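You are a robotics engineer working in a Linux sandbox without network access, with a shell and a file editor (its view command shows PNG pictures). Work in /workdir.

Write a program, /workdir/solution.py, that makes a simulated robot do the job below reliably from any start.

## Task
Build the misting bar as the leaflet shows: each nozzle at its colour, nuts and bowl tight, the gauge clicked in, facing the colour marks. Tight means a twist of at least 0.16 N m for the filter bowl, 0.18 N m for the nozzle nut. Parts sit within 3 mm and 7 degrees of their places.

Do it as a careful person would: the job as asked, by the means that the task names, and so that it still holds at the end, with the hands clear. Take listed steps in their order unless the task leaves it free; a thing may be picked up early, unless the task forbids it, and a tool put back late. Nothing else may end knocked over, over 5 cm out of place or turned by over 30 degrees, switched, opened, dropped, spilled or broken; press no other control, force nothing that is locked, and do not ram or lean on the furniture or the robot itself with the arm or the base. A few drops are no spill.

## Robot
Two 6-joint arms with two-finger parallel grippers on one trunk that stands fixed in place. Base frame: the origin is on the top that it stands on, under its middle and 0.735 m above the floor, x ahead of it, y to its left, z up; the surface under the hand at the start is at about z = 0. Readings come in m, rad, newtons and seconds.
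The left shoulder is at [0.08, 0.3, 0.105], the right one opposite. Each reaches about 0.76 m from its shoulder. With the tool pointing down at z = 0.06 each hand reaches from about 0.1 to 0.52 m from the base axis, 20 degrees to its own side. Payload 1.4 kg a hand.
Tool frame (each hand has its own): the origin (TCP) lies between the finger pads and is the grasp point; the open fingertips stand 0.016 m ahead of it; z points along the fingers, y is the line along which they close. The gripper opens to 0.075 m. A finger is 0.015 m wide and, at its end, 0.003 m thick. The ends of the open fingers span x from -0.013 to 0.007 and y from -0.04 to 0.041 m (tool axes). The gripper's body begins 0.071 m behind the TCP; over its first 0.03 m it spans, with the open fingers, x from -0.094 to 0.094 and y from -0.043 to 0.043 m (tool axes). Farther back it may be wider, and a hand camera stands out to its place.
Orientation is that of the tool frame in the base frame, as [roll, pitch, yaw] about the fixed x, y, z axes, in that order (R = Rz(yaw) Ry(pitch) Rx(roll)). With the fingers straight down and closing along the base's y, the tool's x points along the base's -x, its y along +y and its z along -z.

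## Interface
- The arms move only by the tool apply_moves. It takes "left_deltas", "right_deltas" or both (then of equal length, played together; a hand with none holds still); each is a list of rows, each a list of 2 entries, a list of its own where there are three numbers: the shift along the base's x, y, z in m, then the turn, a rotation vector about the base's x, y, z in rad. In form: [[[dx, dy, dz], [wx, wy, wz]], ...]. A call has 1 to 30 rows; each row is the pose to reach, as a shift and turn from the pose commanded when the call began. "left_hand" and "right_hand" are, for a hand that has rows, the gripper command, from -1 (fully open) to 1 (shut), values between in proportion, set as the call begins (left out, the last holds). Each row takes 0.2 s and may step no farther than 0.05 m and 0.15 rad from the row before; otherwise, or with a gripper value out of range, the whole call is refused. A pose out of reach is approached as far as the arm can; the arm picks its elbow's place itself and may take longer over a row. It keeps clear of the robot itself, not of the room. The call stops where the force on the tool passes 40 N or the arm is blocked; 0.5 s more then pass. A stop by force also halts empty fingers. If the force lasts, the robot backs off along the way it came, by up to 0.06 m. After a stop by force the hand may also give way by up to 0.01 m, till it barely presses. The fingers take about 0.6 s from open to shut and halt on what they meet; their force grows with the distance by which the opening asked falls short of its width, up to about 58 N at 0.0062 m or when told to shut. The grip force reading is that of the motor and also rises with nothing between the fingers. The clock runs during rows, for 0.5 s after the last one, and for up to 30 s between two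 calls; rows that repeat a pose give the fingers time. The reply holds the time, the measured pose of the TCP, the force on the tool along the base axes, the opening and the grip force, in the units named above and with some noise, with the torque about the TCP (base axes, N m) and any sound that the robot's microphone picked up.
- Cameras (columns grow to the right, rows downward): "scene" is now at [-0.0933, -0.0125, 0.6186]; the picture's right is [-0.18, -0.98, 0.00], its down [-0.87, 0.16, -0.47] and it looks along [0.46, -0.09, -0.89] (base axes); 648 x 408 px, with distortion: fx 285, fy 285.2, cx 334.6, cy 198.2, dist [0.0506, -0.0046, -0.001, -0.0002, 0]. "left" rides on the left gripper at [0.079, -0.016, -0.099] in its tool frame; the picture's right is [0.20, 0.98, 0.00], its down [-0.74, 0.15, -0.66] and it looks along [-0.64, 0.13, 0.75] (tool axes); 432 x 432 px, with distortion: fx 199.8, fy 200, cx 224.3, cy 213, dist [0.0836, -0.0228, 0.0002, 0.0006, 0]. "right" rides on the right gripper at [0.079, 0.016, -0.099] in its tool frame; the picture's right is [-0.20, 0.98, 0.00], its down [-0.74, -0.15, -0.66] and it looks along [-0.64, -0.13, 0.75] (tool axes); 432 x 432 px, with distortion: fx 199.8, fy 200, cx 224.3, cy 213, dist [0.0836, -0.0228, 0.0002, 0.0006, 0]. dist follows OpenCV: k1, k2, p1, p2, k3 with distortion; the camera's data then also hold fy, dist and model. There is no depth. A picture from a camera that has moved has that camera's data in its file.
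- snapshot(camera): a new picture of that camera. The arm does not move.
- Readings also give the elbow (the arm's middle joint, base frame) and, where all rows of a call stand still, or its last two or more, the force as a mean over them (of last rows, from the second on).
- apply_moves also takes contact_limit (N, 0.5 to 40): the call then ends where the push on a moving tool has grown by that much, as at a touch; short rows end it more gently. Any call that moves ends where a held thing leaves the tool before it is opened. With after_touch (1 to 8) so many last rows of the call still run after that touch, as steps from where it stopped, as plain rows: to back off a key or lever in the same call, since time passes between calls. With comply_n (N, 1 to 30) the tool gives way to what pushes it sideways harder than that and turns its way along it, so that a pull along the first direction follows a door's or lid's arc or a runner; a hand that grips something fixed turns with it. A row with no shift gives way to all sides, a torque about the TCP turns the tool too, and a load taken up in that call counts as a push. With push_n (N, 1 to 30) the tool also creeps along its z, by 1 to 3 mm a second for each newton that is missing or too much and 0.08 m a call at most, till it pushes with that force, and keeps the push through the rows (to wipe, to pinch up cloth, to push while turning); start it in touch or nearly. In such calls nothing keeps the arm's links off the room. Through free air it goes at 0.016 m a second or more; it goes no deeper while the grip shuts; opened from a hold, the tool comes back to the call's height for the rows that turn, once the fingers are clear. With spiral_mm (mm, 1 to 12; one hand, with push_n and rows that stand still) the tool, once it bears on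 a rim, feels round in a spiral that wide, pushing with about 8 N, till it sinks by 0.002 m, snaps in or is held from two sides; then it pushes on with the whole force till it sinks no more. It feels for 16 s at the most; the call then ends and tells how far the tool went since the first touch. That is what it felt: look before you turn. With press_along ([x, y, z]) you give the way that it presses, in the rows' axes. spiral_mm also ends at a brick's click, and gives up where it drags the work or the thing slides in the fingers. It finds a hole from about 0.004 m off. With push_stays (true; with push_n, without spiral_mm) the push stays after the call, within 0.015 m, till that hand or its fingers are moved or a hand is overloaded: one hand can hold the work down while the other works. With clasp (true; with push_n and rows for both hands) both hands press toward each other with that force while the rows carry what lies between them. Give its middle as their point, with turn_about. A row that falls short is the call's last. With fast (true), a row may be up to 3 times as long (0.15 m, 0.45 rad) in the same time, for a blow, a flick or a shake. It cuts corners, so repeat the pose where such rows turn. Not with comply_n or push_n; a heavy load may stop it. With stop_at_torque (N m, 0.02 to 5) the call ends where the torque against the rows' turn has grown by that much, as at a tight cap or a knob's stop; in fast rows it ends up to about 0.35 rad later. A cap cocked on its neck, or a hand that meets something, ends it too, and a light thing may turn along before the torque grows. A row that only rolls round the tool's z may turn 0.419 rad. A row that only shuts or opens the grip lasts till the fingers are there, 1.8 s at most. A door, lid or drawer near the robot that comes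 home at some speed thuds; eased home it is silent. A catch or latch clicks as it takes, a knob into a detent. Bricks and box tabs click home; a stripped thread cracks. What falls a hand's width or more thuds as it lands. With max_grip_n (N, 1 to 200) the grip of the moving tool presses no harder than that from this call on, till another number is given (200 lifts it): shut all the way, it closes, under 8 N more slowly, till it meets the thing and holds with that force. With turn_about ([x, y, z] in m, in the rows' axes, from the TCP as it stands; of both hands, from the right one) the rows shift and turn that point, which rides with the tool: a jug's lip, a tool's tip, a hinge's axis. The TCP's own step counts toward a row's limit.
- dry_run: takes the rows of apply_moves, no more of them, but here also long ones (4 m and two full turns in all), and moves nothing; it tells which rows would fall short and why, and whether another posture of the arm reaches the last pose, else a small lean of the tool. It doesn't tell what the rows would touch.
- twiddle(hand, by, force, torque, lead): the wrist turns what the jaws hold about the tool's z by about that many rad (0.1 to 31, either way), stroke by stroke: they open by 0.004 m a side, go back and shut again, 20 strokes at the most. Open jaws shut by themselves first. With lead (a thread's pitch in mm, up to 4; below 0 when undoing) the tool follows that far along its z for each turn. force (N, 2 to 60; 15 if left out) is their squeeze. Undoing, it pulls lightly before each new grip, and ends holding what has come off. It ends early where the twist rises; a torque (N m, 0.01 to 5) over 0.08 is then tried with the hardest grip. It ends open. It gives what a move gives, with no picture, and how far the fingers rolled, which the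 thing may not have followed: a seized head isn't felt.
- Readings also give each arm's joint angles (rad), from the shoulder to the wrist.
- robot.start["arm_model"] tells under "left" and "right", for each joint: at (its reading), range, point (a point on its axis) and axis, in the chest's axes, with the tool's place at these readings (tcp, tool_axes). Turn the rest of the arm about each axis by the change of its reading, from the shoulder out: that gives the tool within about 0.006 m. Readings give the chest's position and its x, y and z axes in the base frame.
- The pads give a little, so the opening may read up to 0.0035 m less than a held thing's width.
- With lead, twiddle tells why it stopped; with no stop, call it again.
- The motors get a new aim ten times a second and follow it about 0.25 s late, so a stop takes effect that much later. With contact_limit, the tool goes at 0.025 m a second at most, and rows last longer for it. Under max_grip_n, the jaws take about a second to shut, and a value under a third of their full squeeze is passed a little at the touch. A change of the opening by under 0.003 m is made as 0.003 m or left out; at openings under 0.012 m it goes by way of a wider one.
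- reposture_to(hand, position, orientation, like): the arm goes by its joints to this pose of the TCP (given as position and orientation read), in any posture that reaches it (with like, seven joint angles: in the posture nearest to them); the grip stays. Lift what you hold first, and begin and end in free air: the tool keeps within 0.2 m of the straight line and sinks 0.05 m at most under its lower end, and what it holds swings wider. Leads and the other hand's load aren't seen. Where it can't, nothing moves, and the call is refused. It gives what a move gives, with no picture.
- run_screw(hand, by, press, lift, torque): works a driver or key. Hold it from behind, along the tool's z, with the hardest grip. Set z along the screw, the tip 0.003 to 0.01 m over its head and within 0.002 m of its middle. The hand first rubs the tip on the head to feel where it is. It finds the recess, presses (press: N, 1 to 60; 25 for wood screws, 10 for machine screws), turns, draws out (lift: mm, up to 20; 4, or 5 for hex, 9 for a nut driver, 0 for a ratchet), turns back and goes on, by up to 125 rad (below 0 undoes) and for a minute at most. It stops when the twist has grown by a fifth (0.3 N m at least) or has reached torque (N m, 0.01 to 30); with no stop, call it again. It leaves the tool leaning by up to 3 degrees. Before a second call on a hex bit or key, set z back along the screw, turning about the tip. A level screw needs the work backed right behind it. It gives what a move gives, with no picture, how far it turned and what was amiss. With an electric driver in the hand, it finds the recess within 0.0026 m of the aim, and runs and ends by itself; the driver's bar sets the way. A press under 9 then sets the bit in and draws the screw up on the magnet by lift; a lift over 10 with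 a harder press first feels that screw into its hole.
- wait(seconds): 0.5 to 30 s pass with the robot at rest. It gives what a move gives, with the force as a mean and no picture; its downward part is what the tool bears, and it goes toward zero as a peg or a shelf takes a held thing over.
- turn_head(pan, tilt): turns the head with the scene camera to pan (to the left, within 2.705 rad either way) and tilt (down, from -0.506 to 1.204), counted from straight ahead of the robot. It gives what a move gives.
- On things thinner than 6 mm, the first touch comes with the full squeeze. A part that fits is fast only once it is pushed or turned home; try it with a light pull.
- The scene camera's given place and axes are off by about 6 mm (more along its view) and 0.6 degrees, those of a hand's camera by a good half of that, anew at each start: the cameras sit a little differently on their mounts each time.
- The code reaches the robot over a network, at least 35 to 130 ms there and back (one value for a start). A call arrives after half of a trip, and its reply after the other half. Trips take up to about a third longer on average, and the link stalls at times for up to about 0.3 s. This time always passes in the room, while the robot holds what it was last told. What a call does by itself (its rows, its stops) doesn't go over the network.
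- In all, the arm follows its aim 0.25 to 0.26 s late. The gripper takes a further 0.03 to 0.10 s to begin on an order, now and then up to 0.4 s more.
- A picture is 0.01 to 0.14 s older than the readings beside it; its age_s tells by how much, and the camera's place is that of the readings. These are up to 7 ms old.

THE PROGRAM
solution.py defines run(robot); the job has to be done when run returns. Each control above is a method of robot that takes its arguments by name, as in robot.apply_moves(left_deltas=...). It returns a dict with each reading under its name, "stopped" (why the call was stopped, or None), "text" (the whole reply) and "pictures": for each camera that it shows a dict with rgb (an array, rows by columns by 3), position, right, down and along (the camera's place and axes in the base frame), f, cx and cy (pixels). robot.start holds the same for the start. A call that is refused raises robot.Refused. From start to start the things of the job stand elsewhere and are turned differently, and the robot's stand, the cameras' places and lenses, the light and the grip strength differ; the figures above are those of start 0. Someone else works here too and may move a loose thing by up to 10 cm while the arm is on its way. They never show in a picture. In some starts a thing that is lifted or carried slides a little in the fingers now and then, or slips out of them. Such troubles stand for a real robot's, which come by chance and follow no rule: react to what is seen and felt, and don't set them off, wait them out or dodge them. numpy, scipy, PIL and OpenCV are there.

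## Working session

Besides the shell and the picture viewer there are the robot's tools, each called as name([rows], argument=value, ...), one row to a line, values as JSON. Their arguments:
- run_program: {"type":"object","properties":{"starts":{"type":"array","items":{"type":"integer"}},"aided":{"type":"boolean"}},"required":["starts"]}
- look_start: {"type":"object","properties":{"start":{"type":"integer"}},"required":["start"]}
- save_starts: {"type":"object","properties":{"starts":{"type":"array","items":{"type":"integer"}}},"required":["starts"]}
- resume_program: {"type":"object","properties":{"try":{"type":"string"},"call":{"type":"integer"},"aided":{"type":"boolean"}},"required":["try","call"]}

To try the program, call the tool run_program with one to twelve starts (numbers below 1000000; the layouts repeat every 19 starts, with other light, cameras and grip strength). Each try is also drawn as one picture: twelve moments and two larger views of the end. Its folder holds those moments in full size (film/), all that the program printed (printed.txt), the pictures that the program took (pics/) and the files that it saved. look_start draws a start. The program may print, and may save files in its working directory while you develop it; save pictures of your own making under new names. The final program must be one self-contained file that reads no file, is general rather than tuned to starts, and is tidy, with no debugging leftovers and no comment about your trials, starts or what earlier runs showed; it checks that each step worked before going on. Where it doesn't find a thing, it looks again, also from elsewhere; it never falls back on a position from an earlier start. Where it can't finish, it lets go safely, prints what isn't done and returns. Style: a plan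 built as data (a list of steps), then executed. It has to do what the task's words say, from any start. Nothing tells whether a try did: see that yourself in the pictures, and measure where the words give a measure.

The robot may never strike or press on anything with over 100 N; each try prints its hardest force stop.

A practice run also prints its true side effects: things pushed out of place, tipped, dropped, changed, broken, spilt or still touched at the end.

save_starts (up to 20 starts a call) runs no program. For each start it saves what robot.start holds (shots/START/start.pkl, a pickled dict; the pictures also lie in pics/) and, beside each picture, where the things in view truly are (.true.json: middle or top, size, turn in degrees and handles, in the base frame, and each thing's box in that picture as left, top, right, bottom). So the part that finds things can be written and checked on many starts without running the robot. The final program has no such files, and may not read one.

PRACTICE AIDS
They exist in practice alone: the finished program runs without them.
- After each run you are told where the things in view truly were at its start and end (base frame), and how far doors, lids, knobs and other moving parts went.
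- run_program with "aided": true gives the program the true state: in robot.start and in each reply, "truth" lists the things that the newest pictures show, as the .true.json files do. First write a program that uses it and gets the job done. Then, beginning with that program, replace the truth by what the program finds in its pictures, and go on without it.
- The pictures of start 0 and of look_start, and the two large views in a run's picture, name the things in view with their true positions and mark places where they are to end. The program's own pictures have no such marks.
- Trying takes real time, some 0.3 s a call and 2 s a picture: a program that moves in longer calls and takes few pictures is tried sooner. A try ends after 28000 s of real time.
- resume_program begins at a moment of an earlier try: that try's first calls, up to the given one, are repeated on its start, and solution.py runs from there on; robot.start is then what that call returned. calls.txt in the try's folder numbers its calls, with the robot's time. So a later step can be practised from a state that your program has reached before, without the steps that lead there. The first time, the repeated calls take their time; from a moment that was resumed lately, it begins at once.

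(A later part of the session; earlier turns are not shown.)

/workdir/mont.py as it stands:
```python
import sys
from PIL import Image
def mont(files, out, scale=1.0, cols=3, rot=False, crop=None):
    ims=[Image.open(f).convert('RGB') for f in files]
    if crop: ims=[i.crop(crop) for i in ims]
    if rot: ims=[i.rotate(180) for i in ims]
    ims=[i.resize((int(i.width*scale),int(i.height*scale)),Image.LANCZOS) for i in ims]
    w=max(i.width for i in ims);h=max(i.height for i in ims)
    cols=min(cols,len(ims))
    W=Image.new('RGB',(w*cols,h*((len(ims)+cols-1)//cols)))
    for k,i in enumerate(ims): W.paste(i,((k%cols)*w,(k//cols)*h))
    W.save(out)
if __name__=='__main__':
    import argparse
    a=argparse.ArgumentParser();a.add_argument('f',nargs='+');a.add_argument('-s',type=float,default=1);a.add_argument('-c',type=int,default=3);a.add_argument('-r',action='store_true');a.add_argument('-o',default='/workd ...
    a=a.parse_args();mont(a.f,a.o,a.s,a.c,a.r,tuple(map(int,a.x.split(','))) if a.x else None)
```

View /workdir/pics/v.png

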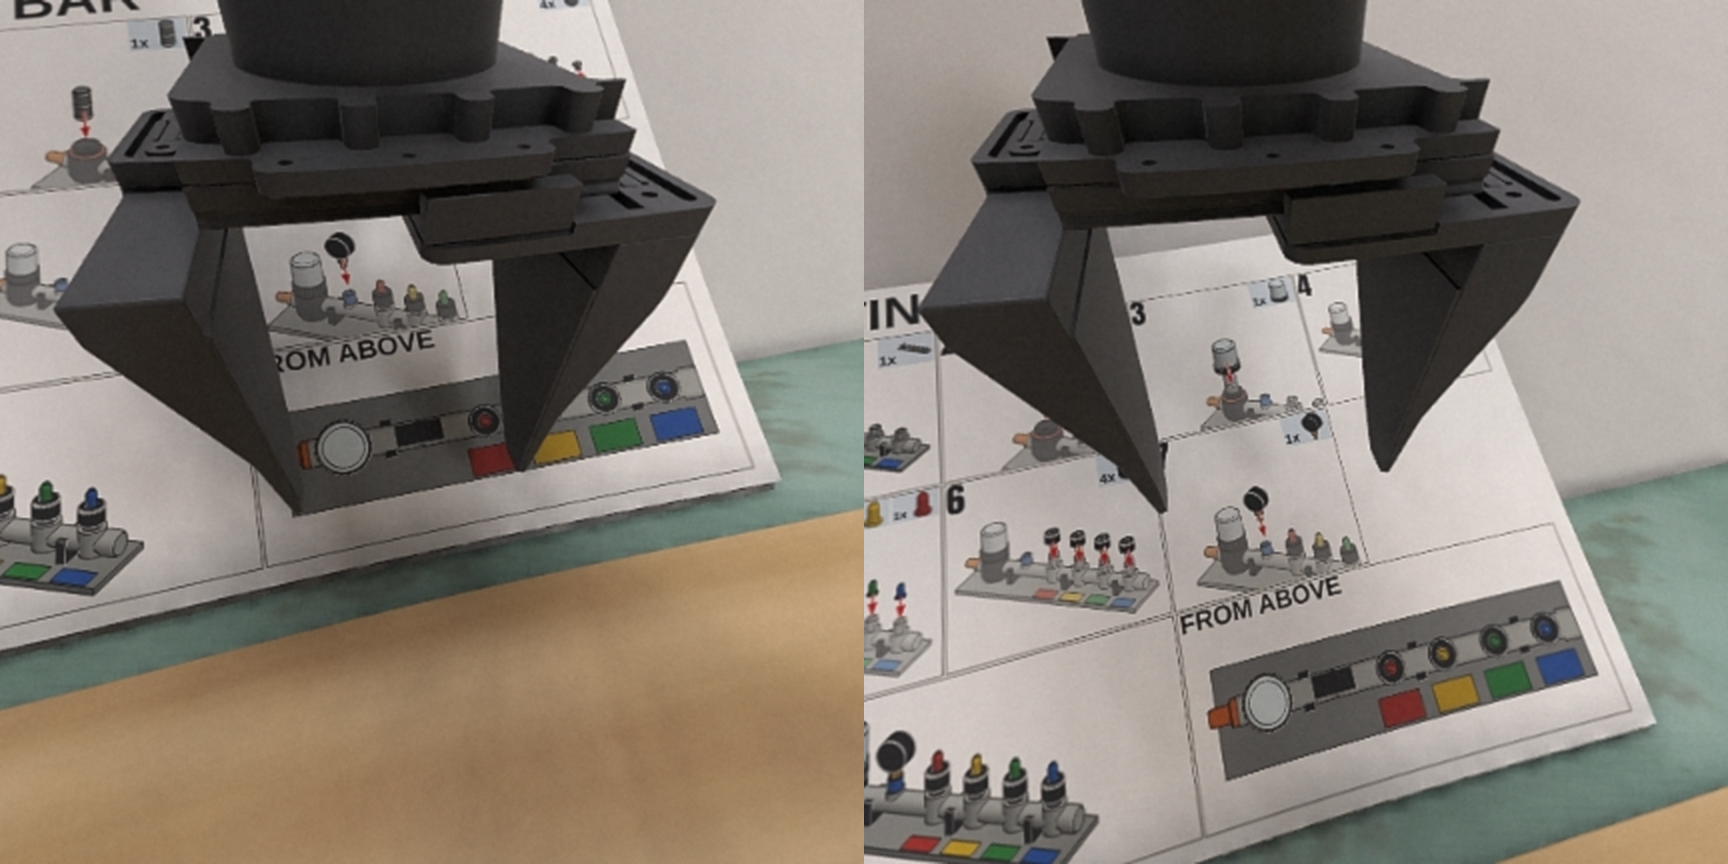

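```bash
cd /workdir
mkdir -p dev; cat > dev/k0.py <<'E'
import pickle, numpy as np
from scipy.spatial.transform import Rotation as Rot
np.set_printoptions(precision=4,suppress=True,linewidth=160)
for s in (0,2,6,7,13):
    d=pickle.load(open(f'/workdir/shots/{s}/start.pkl','rb'))
    for h in ('left','right'):
        m=d['arm_model'][h]
        # bring to zero configuration
        P=np.array(m['point']);A=np.array(m['axis']);q=np.array(m['at']);t=np.array(m['tcp']);T=np.array(m['tool_axes']).T
        q0=np.array([0,0,0,np.pi/2,0,np.pi/2,0])
        for i in (0,1,3,4,5,6):
            R=Rot.from_rotvec(A[i]/np.linalg.norm(A[i])*(q0[i]-q[i])).as_matrix()
            for j in range(i+1,7):
                P[j]=P[i]+R@(P[j]-P[i]);A[j]=R@A[j]
            t=P[i]+R@(t-P[i]);T=R@T
        if s==0: print(h,'\n',np.c_[P,A],'\n',t,'\n',T)
        else: print(s,h,t,P[4],d[h+'_position'],d[h+'_orientation'],d['chest position'])
    for c,p in d['pictures'].items():
        if c=='scene': print(c,p['position'],p['f'],p['cx'],p['cy'],p['dist'],d['head pan, tilt']);continue
        R=Rot.from_euler('xyz',d[c+'_orientation']).as_matrix()
        print(c,R.T@(p['position']-d[c+'_position']),R.T@p['along'],R.T@p['right'],p['f'],p['cx'],p['cy'],p['dist'],p['rgb'].shape)
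E
python3 dev/k0.py
```

```text
left 
 [[ 0.06    0.3    -0.0409  0.      0.     -1.    ]
 [ 0.08    0.3     0.      0.      1.      0.    ]
 [ 0.08    0.3     0.      0.      0.      0.    ]
 [ 0.0799  0.3     0.264   0.      1.      0.    ]
 [ 0.325   0.3     0.324   0.      1.      0.    ]
 [ 0.3989  0.3     0.3635 -0.0001 -0.      1.    ]
 [ 0.4343  0.2999  0.3241 -1.      0.0001 -0.    ]] 
 [0.5653 0.3    0.2801] 
 [[ 0.0001  0.0001  1.    ]
 [ 0.0001  1.     -0.0001]
 [-1.      0.      0.    ]]
right 
 [[ 0.06   -0.3    -0.0409  0.      0.      1.    ]
 [ 0.08   -0.3     0.     -0.0001  1.      0.    ]
 [ 0.08   -0.3     0.      0.      0.      0.    ]
 [ 0.08   -0.3     0.264  -0.0001  1.      0.    ]
 [ 0.3249 -0.3     0.3241 -0.0001  1.      0.    ]
 [ 0.399  -0.3     0.3636 -0.     -0.     -1.    ]
 [ 0.4343 -0.3     0.3241  1.      0.0002  0.    ]] 
 [ 0.5653 -0.2999  0.2801] 
 [[ 0.     -0.0002  1.    ]
 [-0.      1.      0.0002]
 [-1.     -0.0001  0.    ]]
scene [-0.0933 -0.0125  0.6186] 285.0 334.6 198.2 [ 0.0506 -0.0046 -0.001  -0.0002  0.    ] [-0.185, 1.087]
right [ 0.0781  0.016  -0.0992] [-0.642  -0.132   0.7552] [-0.2029  0.9793 -0.0014] 199.8 224.3 213.0 [ 0.0836 -0.0228  0.0002  0.0006  0.    ] (432, 432, 3)
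left [ 0.079  -0.0157 -0.0988] [-0.6428  0.1343  0.7542] [ 0.2034  0.979  -0.001 ] 199.8 224.3 213.0 [ 0.0836 -0.0228  0.0002  0.0006  0.    ] (432, 432, 3)
2 left [0.5652 0.3    0.28  ] [0.325  0.2999 0.324 ] [0.3984, 0.2939, 0.1127] [-3.128, -0.007, -3.131] [-0.0002, -0.0001, 0.105]
2 right [ 0.5653 -0.2999  0.2799] [ 0.325  -0.2999  0.324 ] [0.2228, -0.5053, 0.1218] [3.14, -0.016, 3.126] [-0.0002, -0.0001, 0.105]
scene [-0.0911 -0.0096  0.6235] 283.5 334.6 198.2 [ 0.0506 -0.0046 -0.001  -0.0002  0.    ] [-0.138, 1.047]
right [ 0.0782  0.0166 -0.099 ] [-0.6439 -0.1324  0.7537] [-0.2036  0.9791 -0.0021] 199.8 224.3 213.0 [ 0.0836 -0.0228  0.0002  0.0006  0.    ] (432, 432, 3)
left [ 0.0794 -0.0159 -0.0989] [-0.6434  0.1332  0.754 ] [ 0.2014  0.9796 -0.0012] 199.8 224.3 213.0 [ 0.0836 -0.0228  0.0002  0.0006  0.    ] (432, 432, 3)
6 left [0.5653 0.3    0.28  ] [0.325 0.3   0.324] [0.3981, 0.2935, 0.1125] [-3.126, -0.009, -3.135] [-0.0, -0.0001, 0.1048]
6 right [ 0.5653 -0.3     0.28  ] [ 0.325  -0.2999  0.324 ] [0.398, -0.2936, 0.121] [3.13, -0.021, 3.14] [-0.0, -0.0001, 0.1048]
scene [-0.0952  0.039   0.63  ] 321.1 334.6 198.2 [ 0.0506 -0.0046 -0.001  -0.0002  0.    ] [0.541, 0.956]
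right [ 0.0797  0.0153 -0.0992] [-0.6436 -0.1324  0.7538] [-0.2014  0.9796  0.0002] 199.8 224.3 213.0 [ 0.0836 -0.0228  0.0002  0.0006  0.    ] (432, 432, 3)
left [ 0.0789 -0.0164 -0.0987] [-0.6441  0.1324  0.7535] [0.2043 0.9788 0.0027] 199.8 224.3 213.0 [ 0.0836 -0.0228  0.0002  0.0006  0.    ] (432, 432, 3)
7 left [0.5653 0.3    0.28  ] [0.325 0.3   0.324] [0.3979, 0.2938, 0.1084] [-3.13, -0.011, -3.136] [0.0002, -0.0, 0.105]
7 right [ 0.5653 -0.3001  0.2801] [ 0.3249 -0.3     0.3241] [0.1988, -0.52, 0.1217] [3.138, -0.018, 3.128] [0.0002, -0.0, 0.105]
scene [-0.0884 -0.0132  0.6269] 254.2 334.6 198.2 [ 0.0506 -0.0046 -0.001  -0.0002  0.    ] [-0.183, 0.998]
right [ 0.0784  0.0169 -0.099 ] [-0.6441 -0.1332  0.7533] [-0.2017  0.9794  0.0006] 199.8 224.3 213.0 [ 0.0836 -0.0228  0.0002  0.0006  0.    ] (432, 432, 3)
left [ 0.0793 -0.016  -0.0988] [-0.6434  0.1316  0.7541] [0.2034 0.9792 0.0028] 199.8 224.3 213.0 [ 0.0836 -0.0228  0.0002  0.0006  0.    ] (432, 432, 3)
13 left [0.5653 0.3001 0.28  ] [0.325  0.3    0.3241] [0.1872, 0.6295, 0.107] [3.14, -0.009, -3.124] [0.0001, -0.0, 0.1049]
13 right [ 0.5653 -0.3     0.28  ] [ 0.325  -0.2999  0.324 ] [0.398, -0.294, 0.1215] [3.131, -0.021, 3.133] [0.0001, -0.0, 0.1049]
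scene [-0.0979  0.0155  0.6184] 265.9 334.6 198.2 [ 0.0506 -0.0046 -0.001  -0.0002  0.    ] [0.244, 1.122]
right [ 0.0784  0.0171 -0.099 ] [-0.6422 -0.1323  0.7549] [-0.2023  0.9793 -0.0004] 199.8 224.3 213.0 [ 0.0836 -0.0228  0.0002  0.0006  0.    ] (432, 432, 3)
left [ 0.0793 -0.0161 -0.0988] [-0.6421  0.1332  0.755 ] [ 0.2026  0.9792 -0.0003] 199.8 224.3 213.0 [ 0.0836 -0.0228  0.0002  0.0006  0.    ] (432, 432, 3)
```

```bash
cd /workdir; cat > dev/kin.py <<'E'
import numpy as np
from scipy.spatial.transform import Rotation as Rot
SIDE={'left':1,'right':-1}
LIM=np.array([[-2.5,2.5],[-1.536,2.059],[0.035,3.054],[-1.536,1.536],[0.035,3.107],[-2.059,2.059]])
L1=0.264; L2=np.hypot(0.245,0.06); B2=np.arctan2(0.06,0.245); L3=0.074
TCP=np.array([0.044,0,0.1663])
T0=np.array([[0,0,1.],[0,1,0],[-1,0,0]])
def rx(a): c,s=np.cos(a),np.sin(a); return np.array([[1,0,0],[0,c,-s],[0,s,c]])
def ry(a): c,s=np.cos(a),np.sin(a); return np.array([[c,0,s],[0,1,0],[-s,0,c]])
def rz(a): c,s=np.cos(a),np.sin(a); return np.array([[c,-s,0],[s,c,0],[0,0,1]])
def rv(w): return Rot.from_rotvec(w).as_matrix()
def lg(R): return Rot.from_matrix(R).as_rotvec()
def fk(h,q,full=False):
    s=-SIDE[h]
    R1=rz(s*q[0]); p2=np.array([0.06,-0.3*s,0.105])+R1@[0.02,0,0]
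    R2=R1@ry(q[1]); p3=p2+R2@[0,0,L1]
    R3=R2@ry(q[2]-np.pi/2); p4=p3+R3@[0.245,0,0.06]
    R4=R3@ry(q[3]); w=p4+R4@[L3,0,0]
    R5=R4@rz(-s*(q[4]-np.pi/2))
    R=R5@rx(s*q[5])@T0
    if full: return w+R@TCP,R,[np.array([0.06,-0.3*s,0.105]),p2,p3,p4,w,w],[s*np.array([0,0,1.]),R1[:,1],R1[:,1],R1[:,1],-s*R4[:,2],s*R5[:,0]]
    return w+R@TCP,R
def ik(h,p,R):
    s=-SIDE[h]
    w=p-R@TCP-[0.06,-0.3*s,0.105]
    a=np.arctan2(w[1],w[0]); M=rz(-a)@R@T0.T
    pitch=np.arctan2(-M[2,0],M[0,0]); yaw=np.arcsin(np.clip(M[1,0],-1,1)); roll=np.arctan2(-M[1,2],M[1,1])
    u=np.hypot(w[0],w[1])-0.02-L3*np.cos(pitch); v=w[2]+L3*np.sin(pitch)
    d=np.hypot(u,v); c=(d*d-L1*L1-L2*L2)/(2*L1*L2)
    if abs(c)>1: return None
    e=np.arccos(c)
    q2=np.arctan2(u,v)-np.arctan2(L2*np.sin(e),L1+L2*np.cos(e))
    q3=e+B2
    q4=pitch-q2-(q3-np.pi/2)
    return np.array([s*a,q2,q3,(q4+np.pi)%(2*np.pi)-np.pi,np.pi/2-s*yaw,s*roll])
def margin(h,p,R):
    q=ik(h,np.array(p,float),R)
    return -1 if q is None else min((q-LIM[:,0]).min(),(LIM[:,1]-q).min())
DOWN=np.diag([-1.,1,-1])
def q6(r,h): return np.delete(np.array(r[h+'_joint angles']),2)
def pose(r,h): return np.array(r[h+'_position']),Rot.from_euler('xyz',r[h+'_orientation']).as_matrix()
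if __name__=='__main__':
    import pickle
    np.set_printoptions(precision=4,suppress=True,linewidth=160)
    for s in (0,2,13):
        d=pickle.load(open(f'/workdir/shots/{s}/start.pkl','rb'))
        for h in SIDE:
            p,R=pose(d,h); q=q6(d,h); P,Q=fk(h,q)
            print(P-p,lg(Q@R.T),ik(h,p,R)-q)
    for tilt in (0,10,20,30,45):
        print('tilt',tilt)
        o=[]
        for r in np.arange(0.05,0.66,0.05):
            zs=[z for z in np.arange(0.0,0.5,0.005) if margin('left',[0.06+r,0.3,z],ry(-np.radians(tilt))@DOWN)>0.03]
            o.append(f'{r:.2f}:'+(f'{min(zs):.2f}-{max(zs):.3f}' if zs else '-'))
        print(' '.join(o))
E
python3 dev/kin.py
```

```text
[0.0002 0.     0.0002] [-0.0001 -0.0024 -0.0006] [ 0.      0.0015 -0.001   0.0019  0.      0.0006]
[ 0.0002 -0.0003  0.0002] [-0.0001 -0.0014 -0.0004] [ 0.0008  0.0004  0.0005  0.0004 -0.0001  0.0004]
[-0.0001 -0.0001  0.    ] [-0.0001  0.0007 -0.0006] [-0.0002 -0.0001 -0.     -0.0006  0.0001  0.0004]
[-0.0001  0.0002  0.0001] [0.001  0.     0.0007] [ 0.0002  0.0003 -0.     -0.0011  0.0007  0.0009]
[-0.0002  0.0001 -0.0001] [-0.0002  0.0007 -0.0006] [ 0.0003 -0.0006  0.0004 -0.0003 -0.0005  0.0009]
[-0.0001  0.      0.    ] [-0.0002 -0.0004 -0.0004] [-0.0001  0.0006 -0.0007  0.0004 -0.0002 -0.0005]
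tilt 0
0.05:0.00-0.105 0.10:0.00-0.140 0.15:0.00-0.160 0.20:0.00-0.170 0.25:0.00-0.170 0.30:0.00-0.160 0.35:0.00-0.140 0.40:0.00-0.105 0.45:0.00-0.045 0.50:- 0.55:- 0.60:- 0.65:-
tilt 10
0.05:0.00-0.110 0.10:0.00-0.160 0.15:0.00-0.185 0.20:0.00-0.205 0.25:0.00-0.210 0.30:0.00-0.205 0.35:0.00-0.190 0.40:0.00-0.165 0.45:0.00-0.125 0.50:0.00-0.045 0.55:- 0.60:- 0.65:-
tilt 20
0.05:0.00-0.120 0.10:0.00-0.180 0.15:0.00-0.220 0.20:0.00-0.240 0.25:0.00-0.250 0.30:0.00-0.250 0.35:0.00-0.240 0.40:0.00-0.225 0.45:0.00-0.190 0.50:0.00-0.135 0.55:0.00-0.025 0.60:- 0.65:-
tilt 30
0.05:0.03-0.135 0.10:0.00-0.215 0.15:0.00-0.255 0.20:0.00-0.280 0.25:0.00-0.295 0.30:0.00-0.300 0.35:0.00-0.295 0.40:0.00-0.275 0.45:0.00-0.250 0.50:0.00-0.200 0.55:0.00-0.130 0.60:0.00-0.010 0.65:-
tilt 45
0.05:- 0.10:0.07-0.275 0.15:0.00-0.325 0.20:0.00-0.350 0.25:0.00-0.365 0.30:0.00-0.370 0.35:0.00-0.370 0.40:0.00-0.355 0.45:0.00-0.330 0.50:0.00-0.290 0.55:0.00-0.240 0.60:0.00-0.170 0.65:0.00-0.060
```

```bash
cd /workdir
cat > dev/lib.py <<'E'
import numpy as np, pickle, time, json
from kin import *
np.set_printoptions(precision=4,suppress=True,linewidth=200)
class Bot:
    def __init__(s,robot):
        s.robot=robot; s.r=robot.start; s.log=[]; s.n=0
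        s.cmd={h:pose(s.r,h) for h in SIDE}
    def keep(s,r):
        s.r=r; return r
    def rows(s,h,poses,**k):
        for i in range(0,len(poses),30):
            p0,R0=s.cmd[h]; ch=poses[i:i+30]
            rows=[[[float(x) for x in p-p0],[float(x) for x in lg(R@R0.T)]] for p,R in ch]
            r=s.keep(s.robot.apply_moves(**{h+'_deltas':rows},**k))
            s.cmd[h]=ch[-1]
            if r['stopped'] or 'out of reach' in r['text']:
                print('STOP',r['stopped'],[l for l in r['text'].split('\n') if 'reach' in l]); s.cmd[h]=pose(r,h); break
        return r
    def line(s,h,p,R=None,step=0.04,hold=0,**k):
        p0,R0=s.cmd[h]; p=np.array(p,float); R=R0 if R is None else R
        w=lg(R@R0.T); n=int(max(np.linalg.norm(p-p0)/step,np.linalg.norm(w)/0.13))+1
        P=[(p0+(p-p0)*i/n,rv(w*i/n)@R0) for i in range(1,n+1)]
        m=min(margin(h,*x) for x in P)
        assert m>0.0,(m,p)
        return s.rows(h,P+[P[-1]]*hold,**k)
    def joint(s,h,p,R,hold=0,**k):
        p=np.array(p,float); assert margin(h,p,R)>0.0,(p,ik(h,p,R))
        q0=ik(h,*s.cmd[h]); q1=ik(h,p,R)
        for n in range(1,200):
            P=[fk(h,q0+(q1-q0)*i/n) for i in range(n+1)]
            if all(np.linalg.norm(a[0]-b[0])<0.045 and np.linalg.norm(lg(a[1]@b[1].T))<0.14 for a,b in zip(P,P[1:])): break
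        return s.rows(h,P[1:]+[P[-1]]*hold,**k)
    def snap(s,c,tag=''):
        r=s.robot.snapshot(camera=c); pic=r['pictures'][c]
        s.log.append(dict(cam=c,tag=tag,pic=pic,r={k:v for k,v in s.r.items() if k not in('pictures','text','arm_model')},truth=r.get('truth'),cmd=dict(s.cmd)))
        from PIL import Image
        Image.fromarray(pic['rgb']).save(f'v{len(s.log)-1:03d}_{c}_{tag}.png')
        return pic
    def save(s): pickle.dump(s.log,open('log.pkl','wb'))
    def show(s,h,tag=''):
        p,R=pose(s.r,h); pc,Rc=s.cmd[h]
        print(tag,'t',s.r['clock'],'p',p,'err mm',np.round((p-pc)*1e3,1),'deg',np.round(np.degrees(lg(R@Rc.T)),1),'dq',np.round(q6(s.r,h)-ik(h,pc,Rc),3),'F',s.r[h+'_wrist_force'],'M',s.r[h+'_moment'],'w',s.r[h+'_width'],s.r[h+'_finger_force'])
def ori(h,p,tilt=0,roll=0,side=0):
    a=np.arctan2(p[1]-0.3*SIDE[h],p[0]-0.06)
    return rz(a)@ry(-np.radians(tilt))@rx(np.radians(side))@rz(np.radians(roll))@DOWN
E
cat > solution.py <<'E'
import sys; sys.path.insert(0,'/workdir/dev')
from lib import *
def run(robot):
    b=Bot(robot)
    def v(h,p,tilt=0,roll=0,side=0,tag='',R=None):
        R=ori(h,p,tilt,roll,side) if R is None else R
        if margin(h,p,R)<0.01: print('skip',tag,p); return
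        b.joint(h,p,R,hold=2); b.show(h,tag); b.snap(h,tag)
    h='right'
    v(h,[0.40,-0.2,0.16],20,tag='bar')
    v(h,[0.40,-0.15,0.115],0,tag='bar')
    v(h,[0.42,-0.1,0.115],15,tag='bar')
    v(h,[0.40,-0.12,0.115],45,R=ry(-0.8)@DOWN,tag='bar')
    v(h,[0.42,-0.05,0.115],45,R=ry(-0.6)@DOWN,tag='bar')
    v(h,[0.42,0.03,0.125],45,R=ry(-0.6)@DOWN,tag='bar')
    v(h,[0.35,-0.2,0.14],10,tag='mid')
    v(h,[0.33,-0.33,0.07],0,tag='noz')
    v(h,[0.32,-0.33,0.07],35,tag='noz')
    v(h,[0.25,-0.29,0.07],0,tag='noz')
    v(h,[0.22,-0.28,0.055],0,tag='noz')
    v(h,[0.22,-0.28,0.055],0,roll=80,tag='noz')
    v(h,[0.22,-0.28,0.055],0,roll=-80,tag='noz')
    v(h,[0.37,-0.27,0.07],0,tag='nut')
    v(h,[0.41,-0.29,0.065],35,tag='nut')
    v(h,[0.35,-0.35,0.14],10,tag='mid')
    h='left'
    v(h,[0.42,0.3,0.11],10,tag='bowl')
    v(h,[0.42,0.3,0.1],10,roll=-60,tag='bowl')
    v(h,[0.47,0.25,0.11],30,tag='gauge')
    v(h,[0.47,0.25,0.11],20,roll=70,tag='gauge')
    v(h,[0.40,0.15,0.13],10,tag='bar')
    v(h,[0.42,0.08,0.12],20,tag='bar')
    v(h,[0.42,0.1,0.12],R=ry(-0.8)@DOWN,tag='bar')
    v(h,[0.33,0.22,0.12],0,tag='mid')
    v(h,[0.33,0.23,0.06],0,tag='str')
    v(h,[0.33,0.23,0.06],35,tag='str')
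    v(h,[0.25,0.15,0.12],0,tag='scr')
    v(h,[0.25,0.10,0.09],0,tag='scr')
    v(h,[0.25,0.10,0.09],40,tag='scr')
    v(h,[0.30,0.15,0.14],10,tag='mid')
    b.save()
E
```

```text
(no output)
```

run_program(starts=[0], aided=true)

```text
start 0: the program ran to its end; ended at 65 s after 60 calls; force stops 0; side effects: none; picture: runs/003_start0/film.png
truly, at the start (base frame, m): filter screen middle [0.222, 0.119, 0.036], turned -11.0 degrees; thimble strainer middle [0.307, 0.239, 0.02], turned -88.0 degrees; red mist nozzle middle [0.292, -0.364, 0.025], turned 70.0 degrees; thimble strainer middle [0.202, 0.2, 0.02], turned 98.0 degrees; yellow mist nozzle middle [0.206, -0.284, 0.016], turned -66.0 degrees; thimble strainer middle [0.168, 0.202, 0.011], turned -76.0 degrees; green mist nozzle middle [0.304, -0.406, 0.025], turned 21.0 degrees; thimble strainer middle [0.193, 0.314, 0.02], turned -158.0 degrees; blue mist nozzle middle [0.279, -0.302, 0.025], turned -166.0 degrees; filter bowl middle [0.397, 0.304, 0.033], turned 38.0 degrees; pressure gauge middle [0.465, 0.25, 0.047], turned -65.0 degrees; nozzle nut middle [0.352, -0.257, 0.02], turned 88.0 degrees; nozzle nut middle [0.344, -0.374, 0.02], turned -100.0 degrees; nozzle nut middle [0.401, -0.298, 0.02], turned 70.0 degrees; nozzle nut middle [0.497, -0.32, 0.02], turned 89.0 degrees; yellow t-shirt middle [0.337, -0.561, 0.031], its own corners (two of the hem, then the upper outer ends) [[0.348, -0.593, 0.009], [0.355, -0.567, 0.001], [0.423, -0.503, 0.001], [0.237, -0.588, 0.002]], the middle of its top edge [0.32, -0.517, 0.002], 21% lying open
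truly, at the end (base frame, m): filter screen middle [0.222, 0.119, 0.036], turned -11.0 degrees; thimble strainer middle [0.307, 0.239, 0.02], turned -88.0 degrees; red mist nozzle middle [0.292, -0.364, 0.025], turned 70.0 degrees; thimble strainer middle [0.202, 0.2, 0.02], turned 98.0 degrees; yellow mist nozzle middle [0.206, -0.284, 0.016], turned -66.0 degrees; thimble strainer middle [0.168, 0.202, 0.011], turned -76.0 degrees; green mist nozzle middle [0.304, -0.406, 0.025], turned 21.0 degrees; thimble strainer middle [0.193, 0.314, 0.02], turned -158.0 degrees; blue mist nozzle middle [0.279, -0.302, 0.025], turned -166.0 degrees; filter bowl middle [0.397, 0.304, 0.033], turned 38.0 degrees; pressure gauge middle [0.465, 0.25, 0.047], turned -65.0 degrees; nozzle nut middle [0.352, -0.257, 0.02], turned 88.0 degrees; nozzle nut middle [0.344, -0.374, 0.02], turned -100.0 degrees; nozzle nut middle [0.401, -0.298, 0.02], turned 70.0 degrees; nozzle nut middle [0.497, -0.32, 0.02], turned 89.0 degrees; misting bar middle [0.37, -0.016, 0.044], turned -90.0 degrees
1067] err mm [-0.6 -4.9 -3.3] deg [-0.9  1.3  0.1] dq [ 0.005  0.022 -0.015  0.016 -0.014  0.009] F [6.6, -2.1, 2.8] M [-0.1, 0.04, 0.05] w 0.075 0.0
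bowl t 37.3 p [0.4191 0.299  0.0945] err mm [-0.9 -1.  -5.5] deg [-0.7  1.8  1. ] dq [-0.005  0.028 -0.017  0.018 -0.013  0.016] F [5.9, 0.1, 1.2] M [-0.06, 0.05, 0.04] w 0.075 0.0
gauge t 40.1 p [0.4706 0.2529 0.1028] err mm [ 0.6  2.9 -7.2] deg [ 0.5  1.4 -0.3] dq [-0.006  0.025 -0.012  0.012  0.    -0.012] F [8.5, 0.8, 1.6] M [0.05, 0.06, -0.06] w 0.075 0.0
gauge t 43.1 p [0.4662 0.2503 0.1112] err mm [-3.8  0.3  1.2] deg [ 1.2 -0.6 -1. ] dq [ 0.006 -0.022  0.022 -0.011  0.015 -0.019] F [-7.1, -0.7, -3.0] M [0.06, -0.03, -0.08] w 0.075 0.0
bar t 46.5 p [0.3984 0.1486 0.1319] err mm [-1.6 -1.4  1.9] deg [-1.2 -0.4  0.8] dq [-0.003 -0.018  0.016 -0.013 -0.014  0.014] F [-7.1, 3.2, -4.4] M [-0.1, 0.0, 0.05] w 0.075 0.0
bar t 48.1 p [0.4161 0.0825 0.1235] err mm [-3.9  2.5  3.5] deg [-0.4  0.6  0.4] dq [-0.006 -0.015  0.006  0.013 -0.011  0.007] F [-3.7, 2.6, -0.4] M [-0.02, 0.1, 0.03] w 0.075 0.1
bar t 50.5 p [0.4206 0.1003 0.1145] err mm [ 0.6  0.3 -5.5] deg [ 0.6  1.7 -0.7] dq [-0.008  0.022 -0.016  0.019 -0.02  -0.011] F [5.9, -3.3, 1.9] M [0.06, 0.11, -0.08] w 0.075 0.1
mid t 53.1 p [0.3283 0.2204 0.1233] err mm [-1.7  0.4  3.3] deg [ 0.4 -0.8  0.6] dq [ 0.003 -0.017  0.005  0.     0.01   0.016] F [-4.9, 1.2, -2.4] M [0.06, -0.06, 0.04] w 0.075 0.0
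str t 54.7 p [0.3309 0.2268 0.0664] err mm [ 0.9 -3.2  6.4] deg [ 0.3 -0.9 -0. ] dq [ 0.013 -0.012 -0.015  0.012  0.009  0.012] F [0.5, -1.4, 2.2] M [0.05, 0.05, 0.05] w 0.075 0.1
str t 56.9 p [0.3307 0.2282 0.0599] err mm [ 0.7 -1.8 -0.1] deg [-0.   0.6  0.1] dq [ 0.004  0.014 -0.014  0.01   0.002  0.007] F [3.7, -2.9, 1.4] M [0.03, 0.09, 0.08] w 0.075 0.2
scr t 59.3 p [0.2463 0.1538 0.1212] err mm [-3.7  3.8  1.2] deg [-0.1 -0.4  0.2] dq [-0.    -0.027  0.022 -0.003  0.003  0.003] F [-3.9, 3.5, -2.6] M [-0.02, -0.07, -0.03] w 0.075 0.0
scr t 60.9 p [0.2459 0.1071 0.0903] err mm [-4.1  7.1  0.3] deg [0.7 0.4 0.7] dq [-0.006 -0.017  0.021  0.01   0.002  0.005] F [-2.9, 3.9, -1.5] M [0.04, 0.0, 0.07] w 0.075 0.1
scr t 63.1 p [0.2501 0.1006 0.0914] err mm [0.1 0.6 1.4] deg [0.1 1.  0.5] dq [-0.006  0.011 -0.017  0.022 -0.005  0.01 ] F [3.3, -2.4, 2.0] M [0.01, 0.1, 0.03] w 0.075 0.2
mid t 65.3 p [0.2975 0.1518 0.1393] err mm [-2.5  1.8 -0.7] deg [-0.1 -0.5  0.2] dq [ 0.001 -0.021  0.024 -0.014  0.003  0.003] F [-4.6, 2.9, -3.1] M [-0.03, -0.07, 0.03] w 0.075 0.0
```

```bash
cd /workdir; ls runs/003_start0/v*; R=runs/003_start0; python3 mont.py $R/v000* $R/v002* $R/v003* $R/v005* -s 2 -c 2 -r -x 0,0,432,320
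```

```text
runs/003_start0/v000_right_bar.png
runs/003_start0/v001_right_bar.png
runs/003_start0/v002_right_bar.png
runs/003_start0/v003_right_bar.png
runs/003_start0/v004_right_bar.png
runs/003_start0/v005_right_bar.png
runs/003_start0/v006_right_mid.png
runs/003_start0/v007_right_noz.png
runs/003_start0/v008_right_noz.png
runs/003_start0/v009_right_noz.png
runs/003_start0/v010_right_noz.png
runs/003_start0/v011_right_noz.png
runs/003_start0/v012_right_noz.png
runs/003_start0/v013_right_nut.png
runs/003_start0/v014_right_nut.png
runs/003_start0/v015_right_mid.png
runs/003_start0/v016_left_bowl.png
runs/003_start0/v017_left_bowl.png
runs/003_start0/v018_left_gauge.png
runs/003_start0/v019_left_gauge.png
runs/003_start0/v020_left_bar.png
runs/003_start0/v021_left_bar.png
runs/003_start0/v022_left_bar.png
runs/003_start0/v023_left_mid.png
runs/003_start0/v024_left_str.png
runs/003_start0/v025_left_str.png
runs/003_start0/v026_left_scr.png
runs/003_start0/v027_left_scr.png
runs/003_start0/v028_left_scr.png
runs/003_start0/v029_left_mid.png
```

View /workdir/pics/v.png

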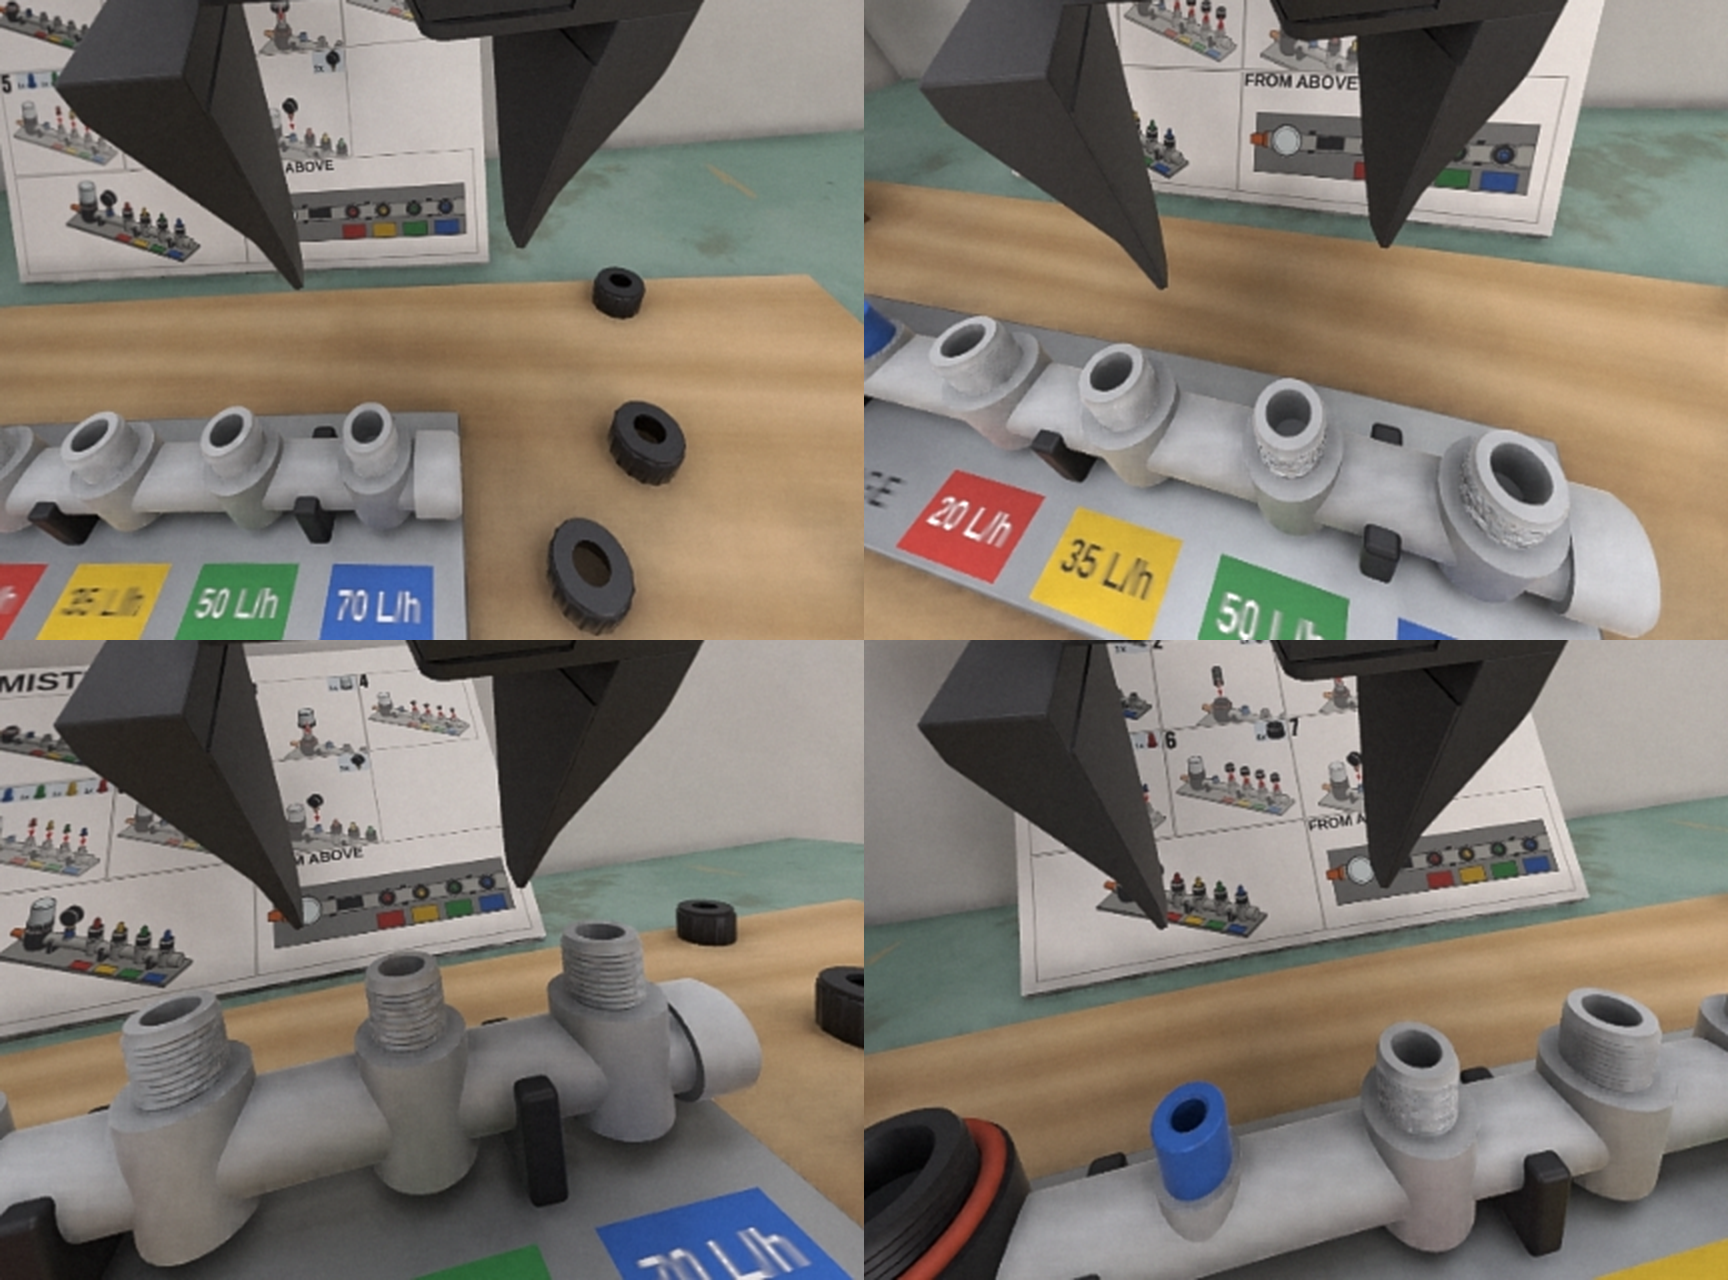

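```bash
cd /workdir; R=runs/003_start0; python3 mont.py $R/v007* $R/v008* $R/v010* $R/v011* $R/v012* $R/v014* -s 1.5 -c 3 -r -x 0,0,432,300 -o pics/v.png;  python3 mont.py $R/v016* $R/v017* $R/v018* $R/v019* $R/v021* $R/v022* $R/v025* $R/v027* $R/v028* -s 1.5 -c 3 -r -x 0,0,432,280 -o pics/w.png
```

```text
(no output)
```

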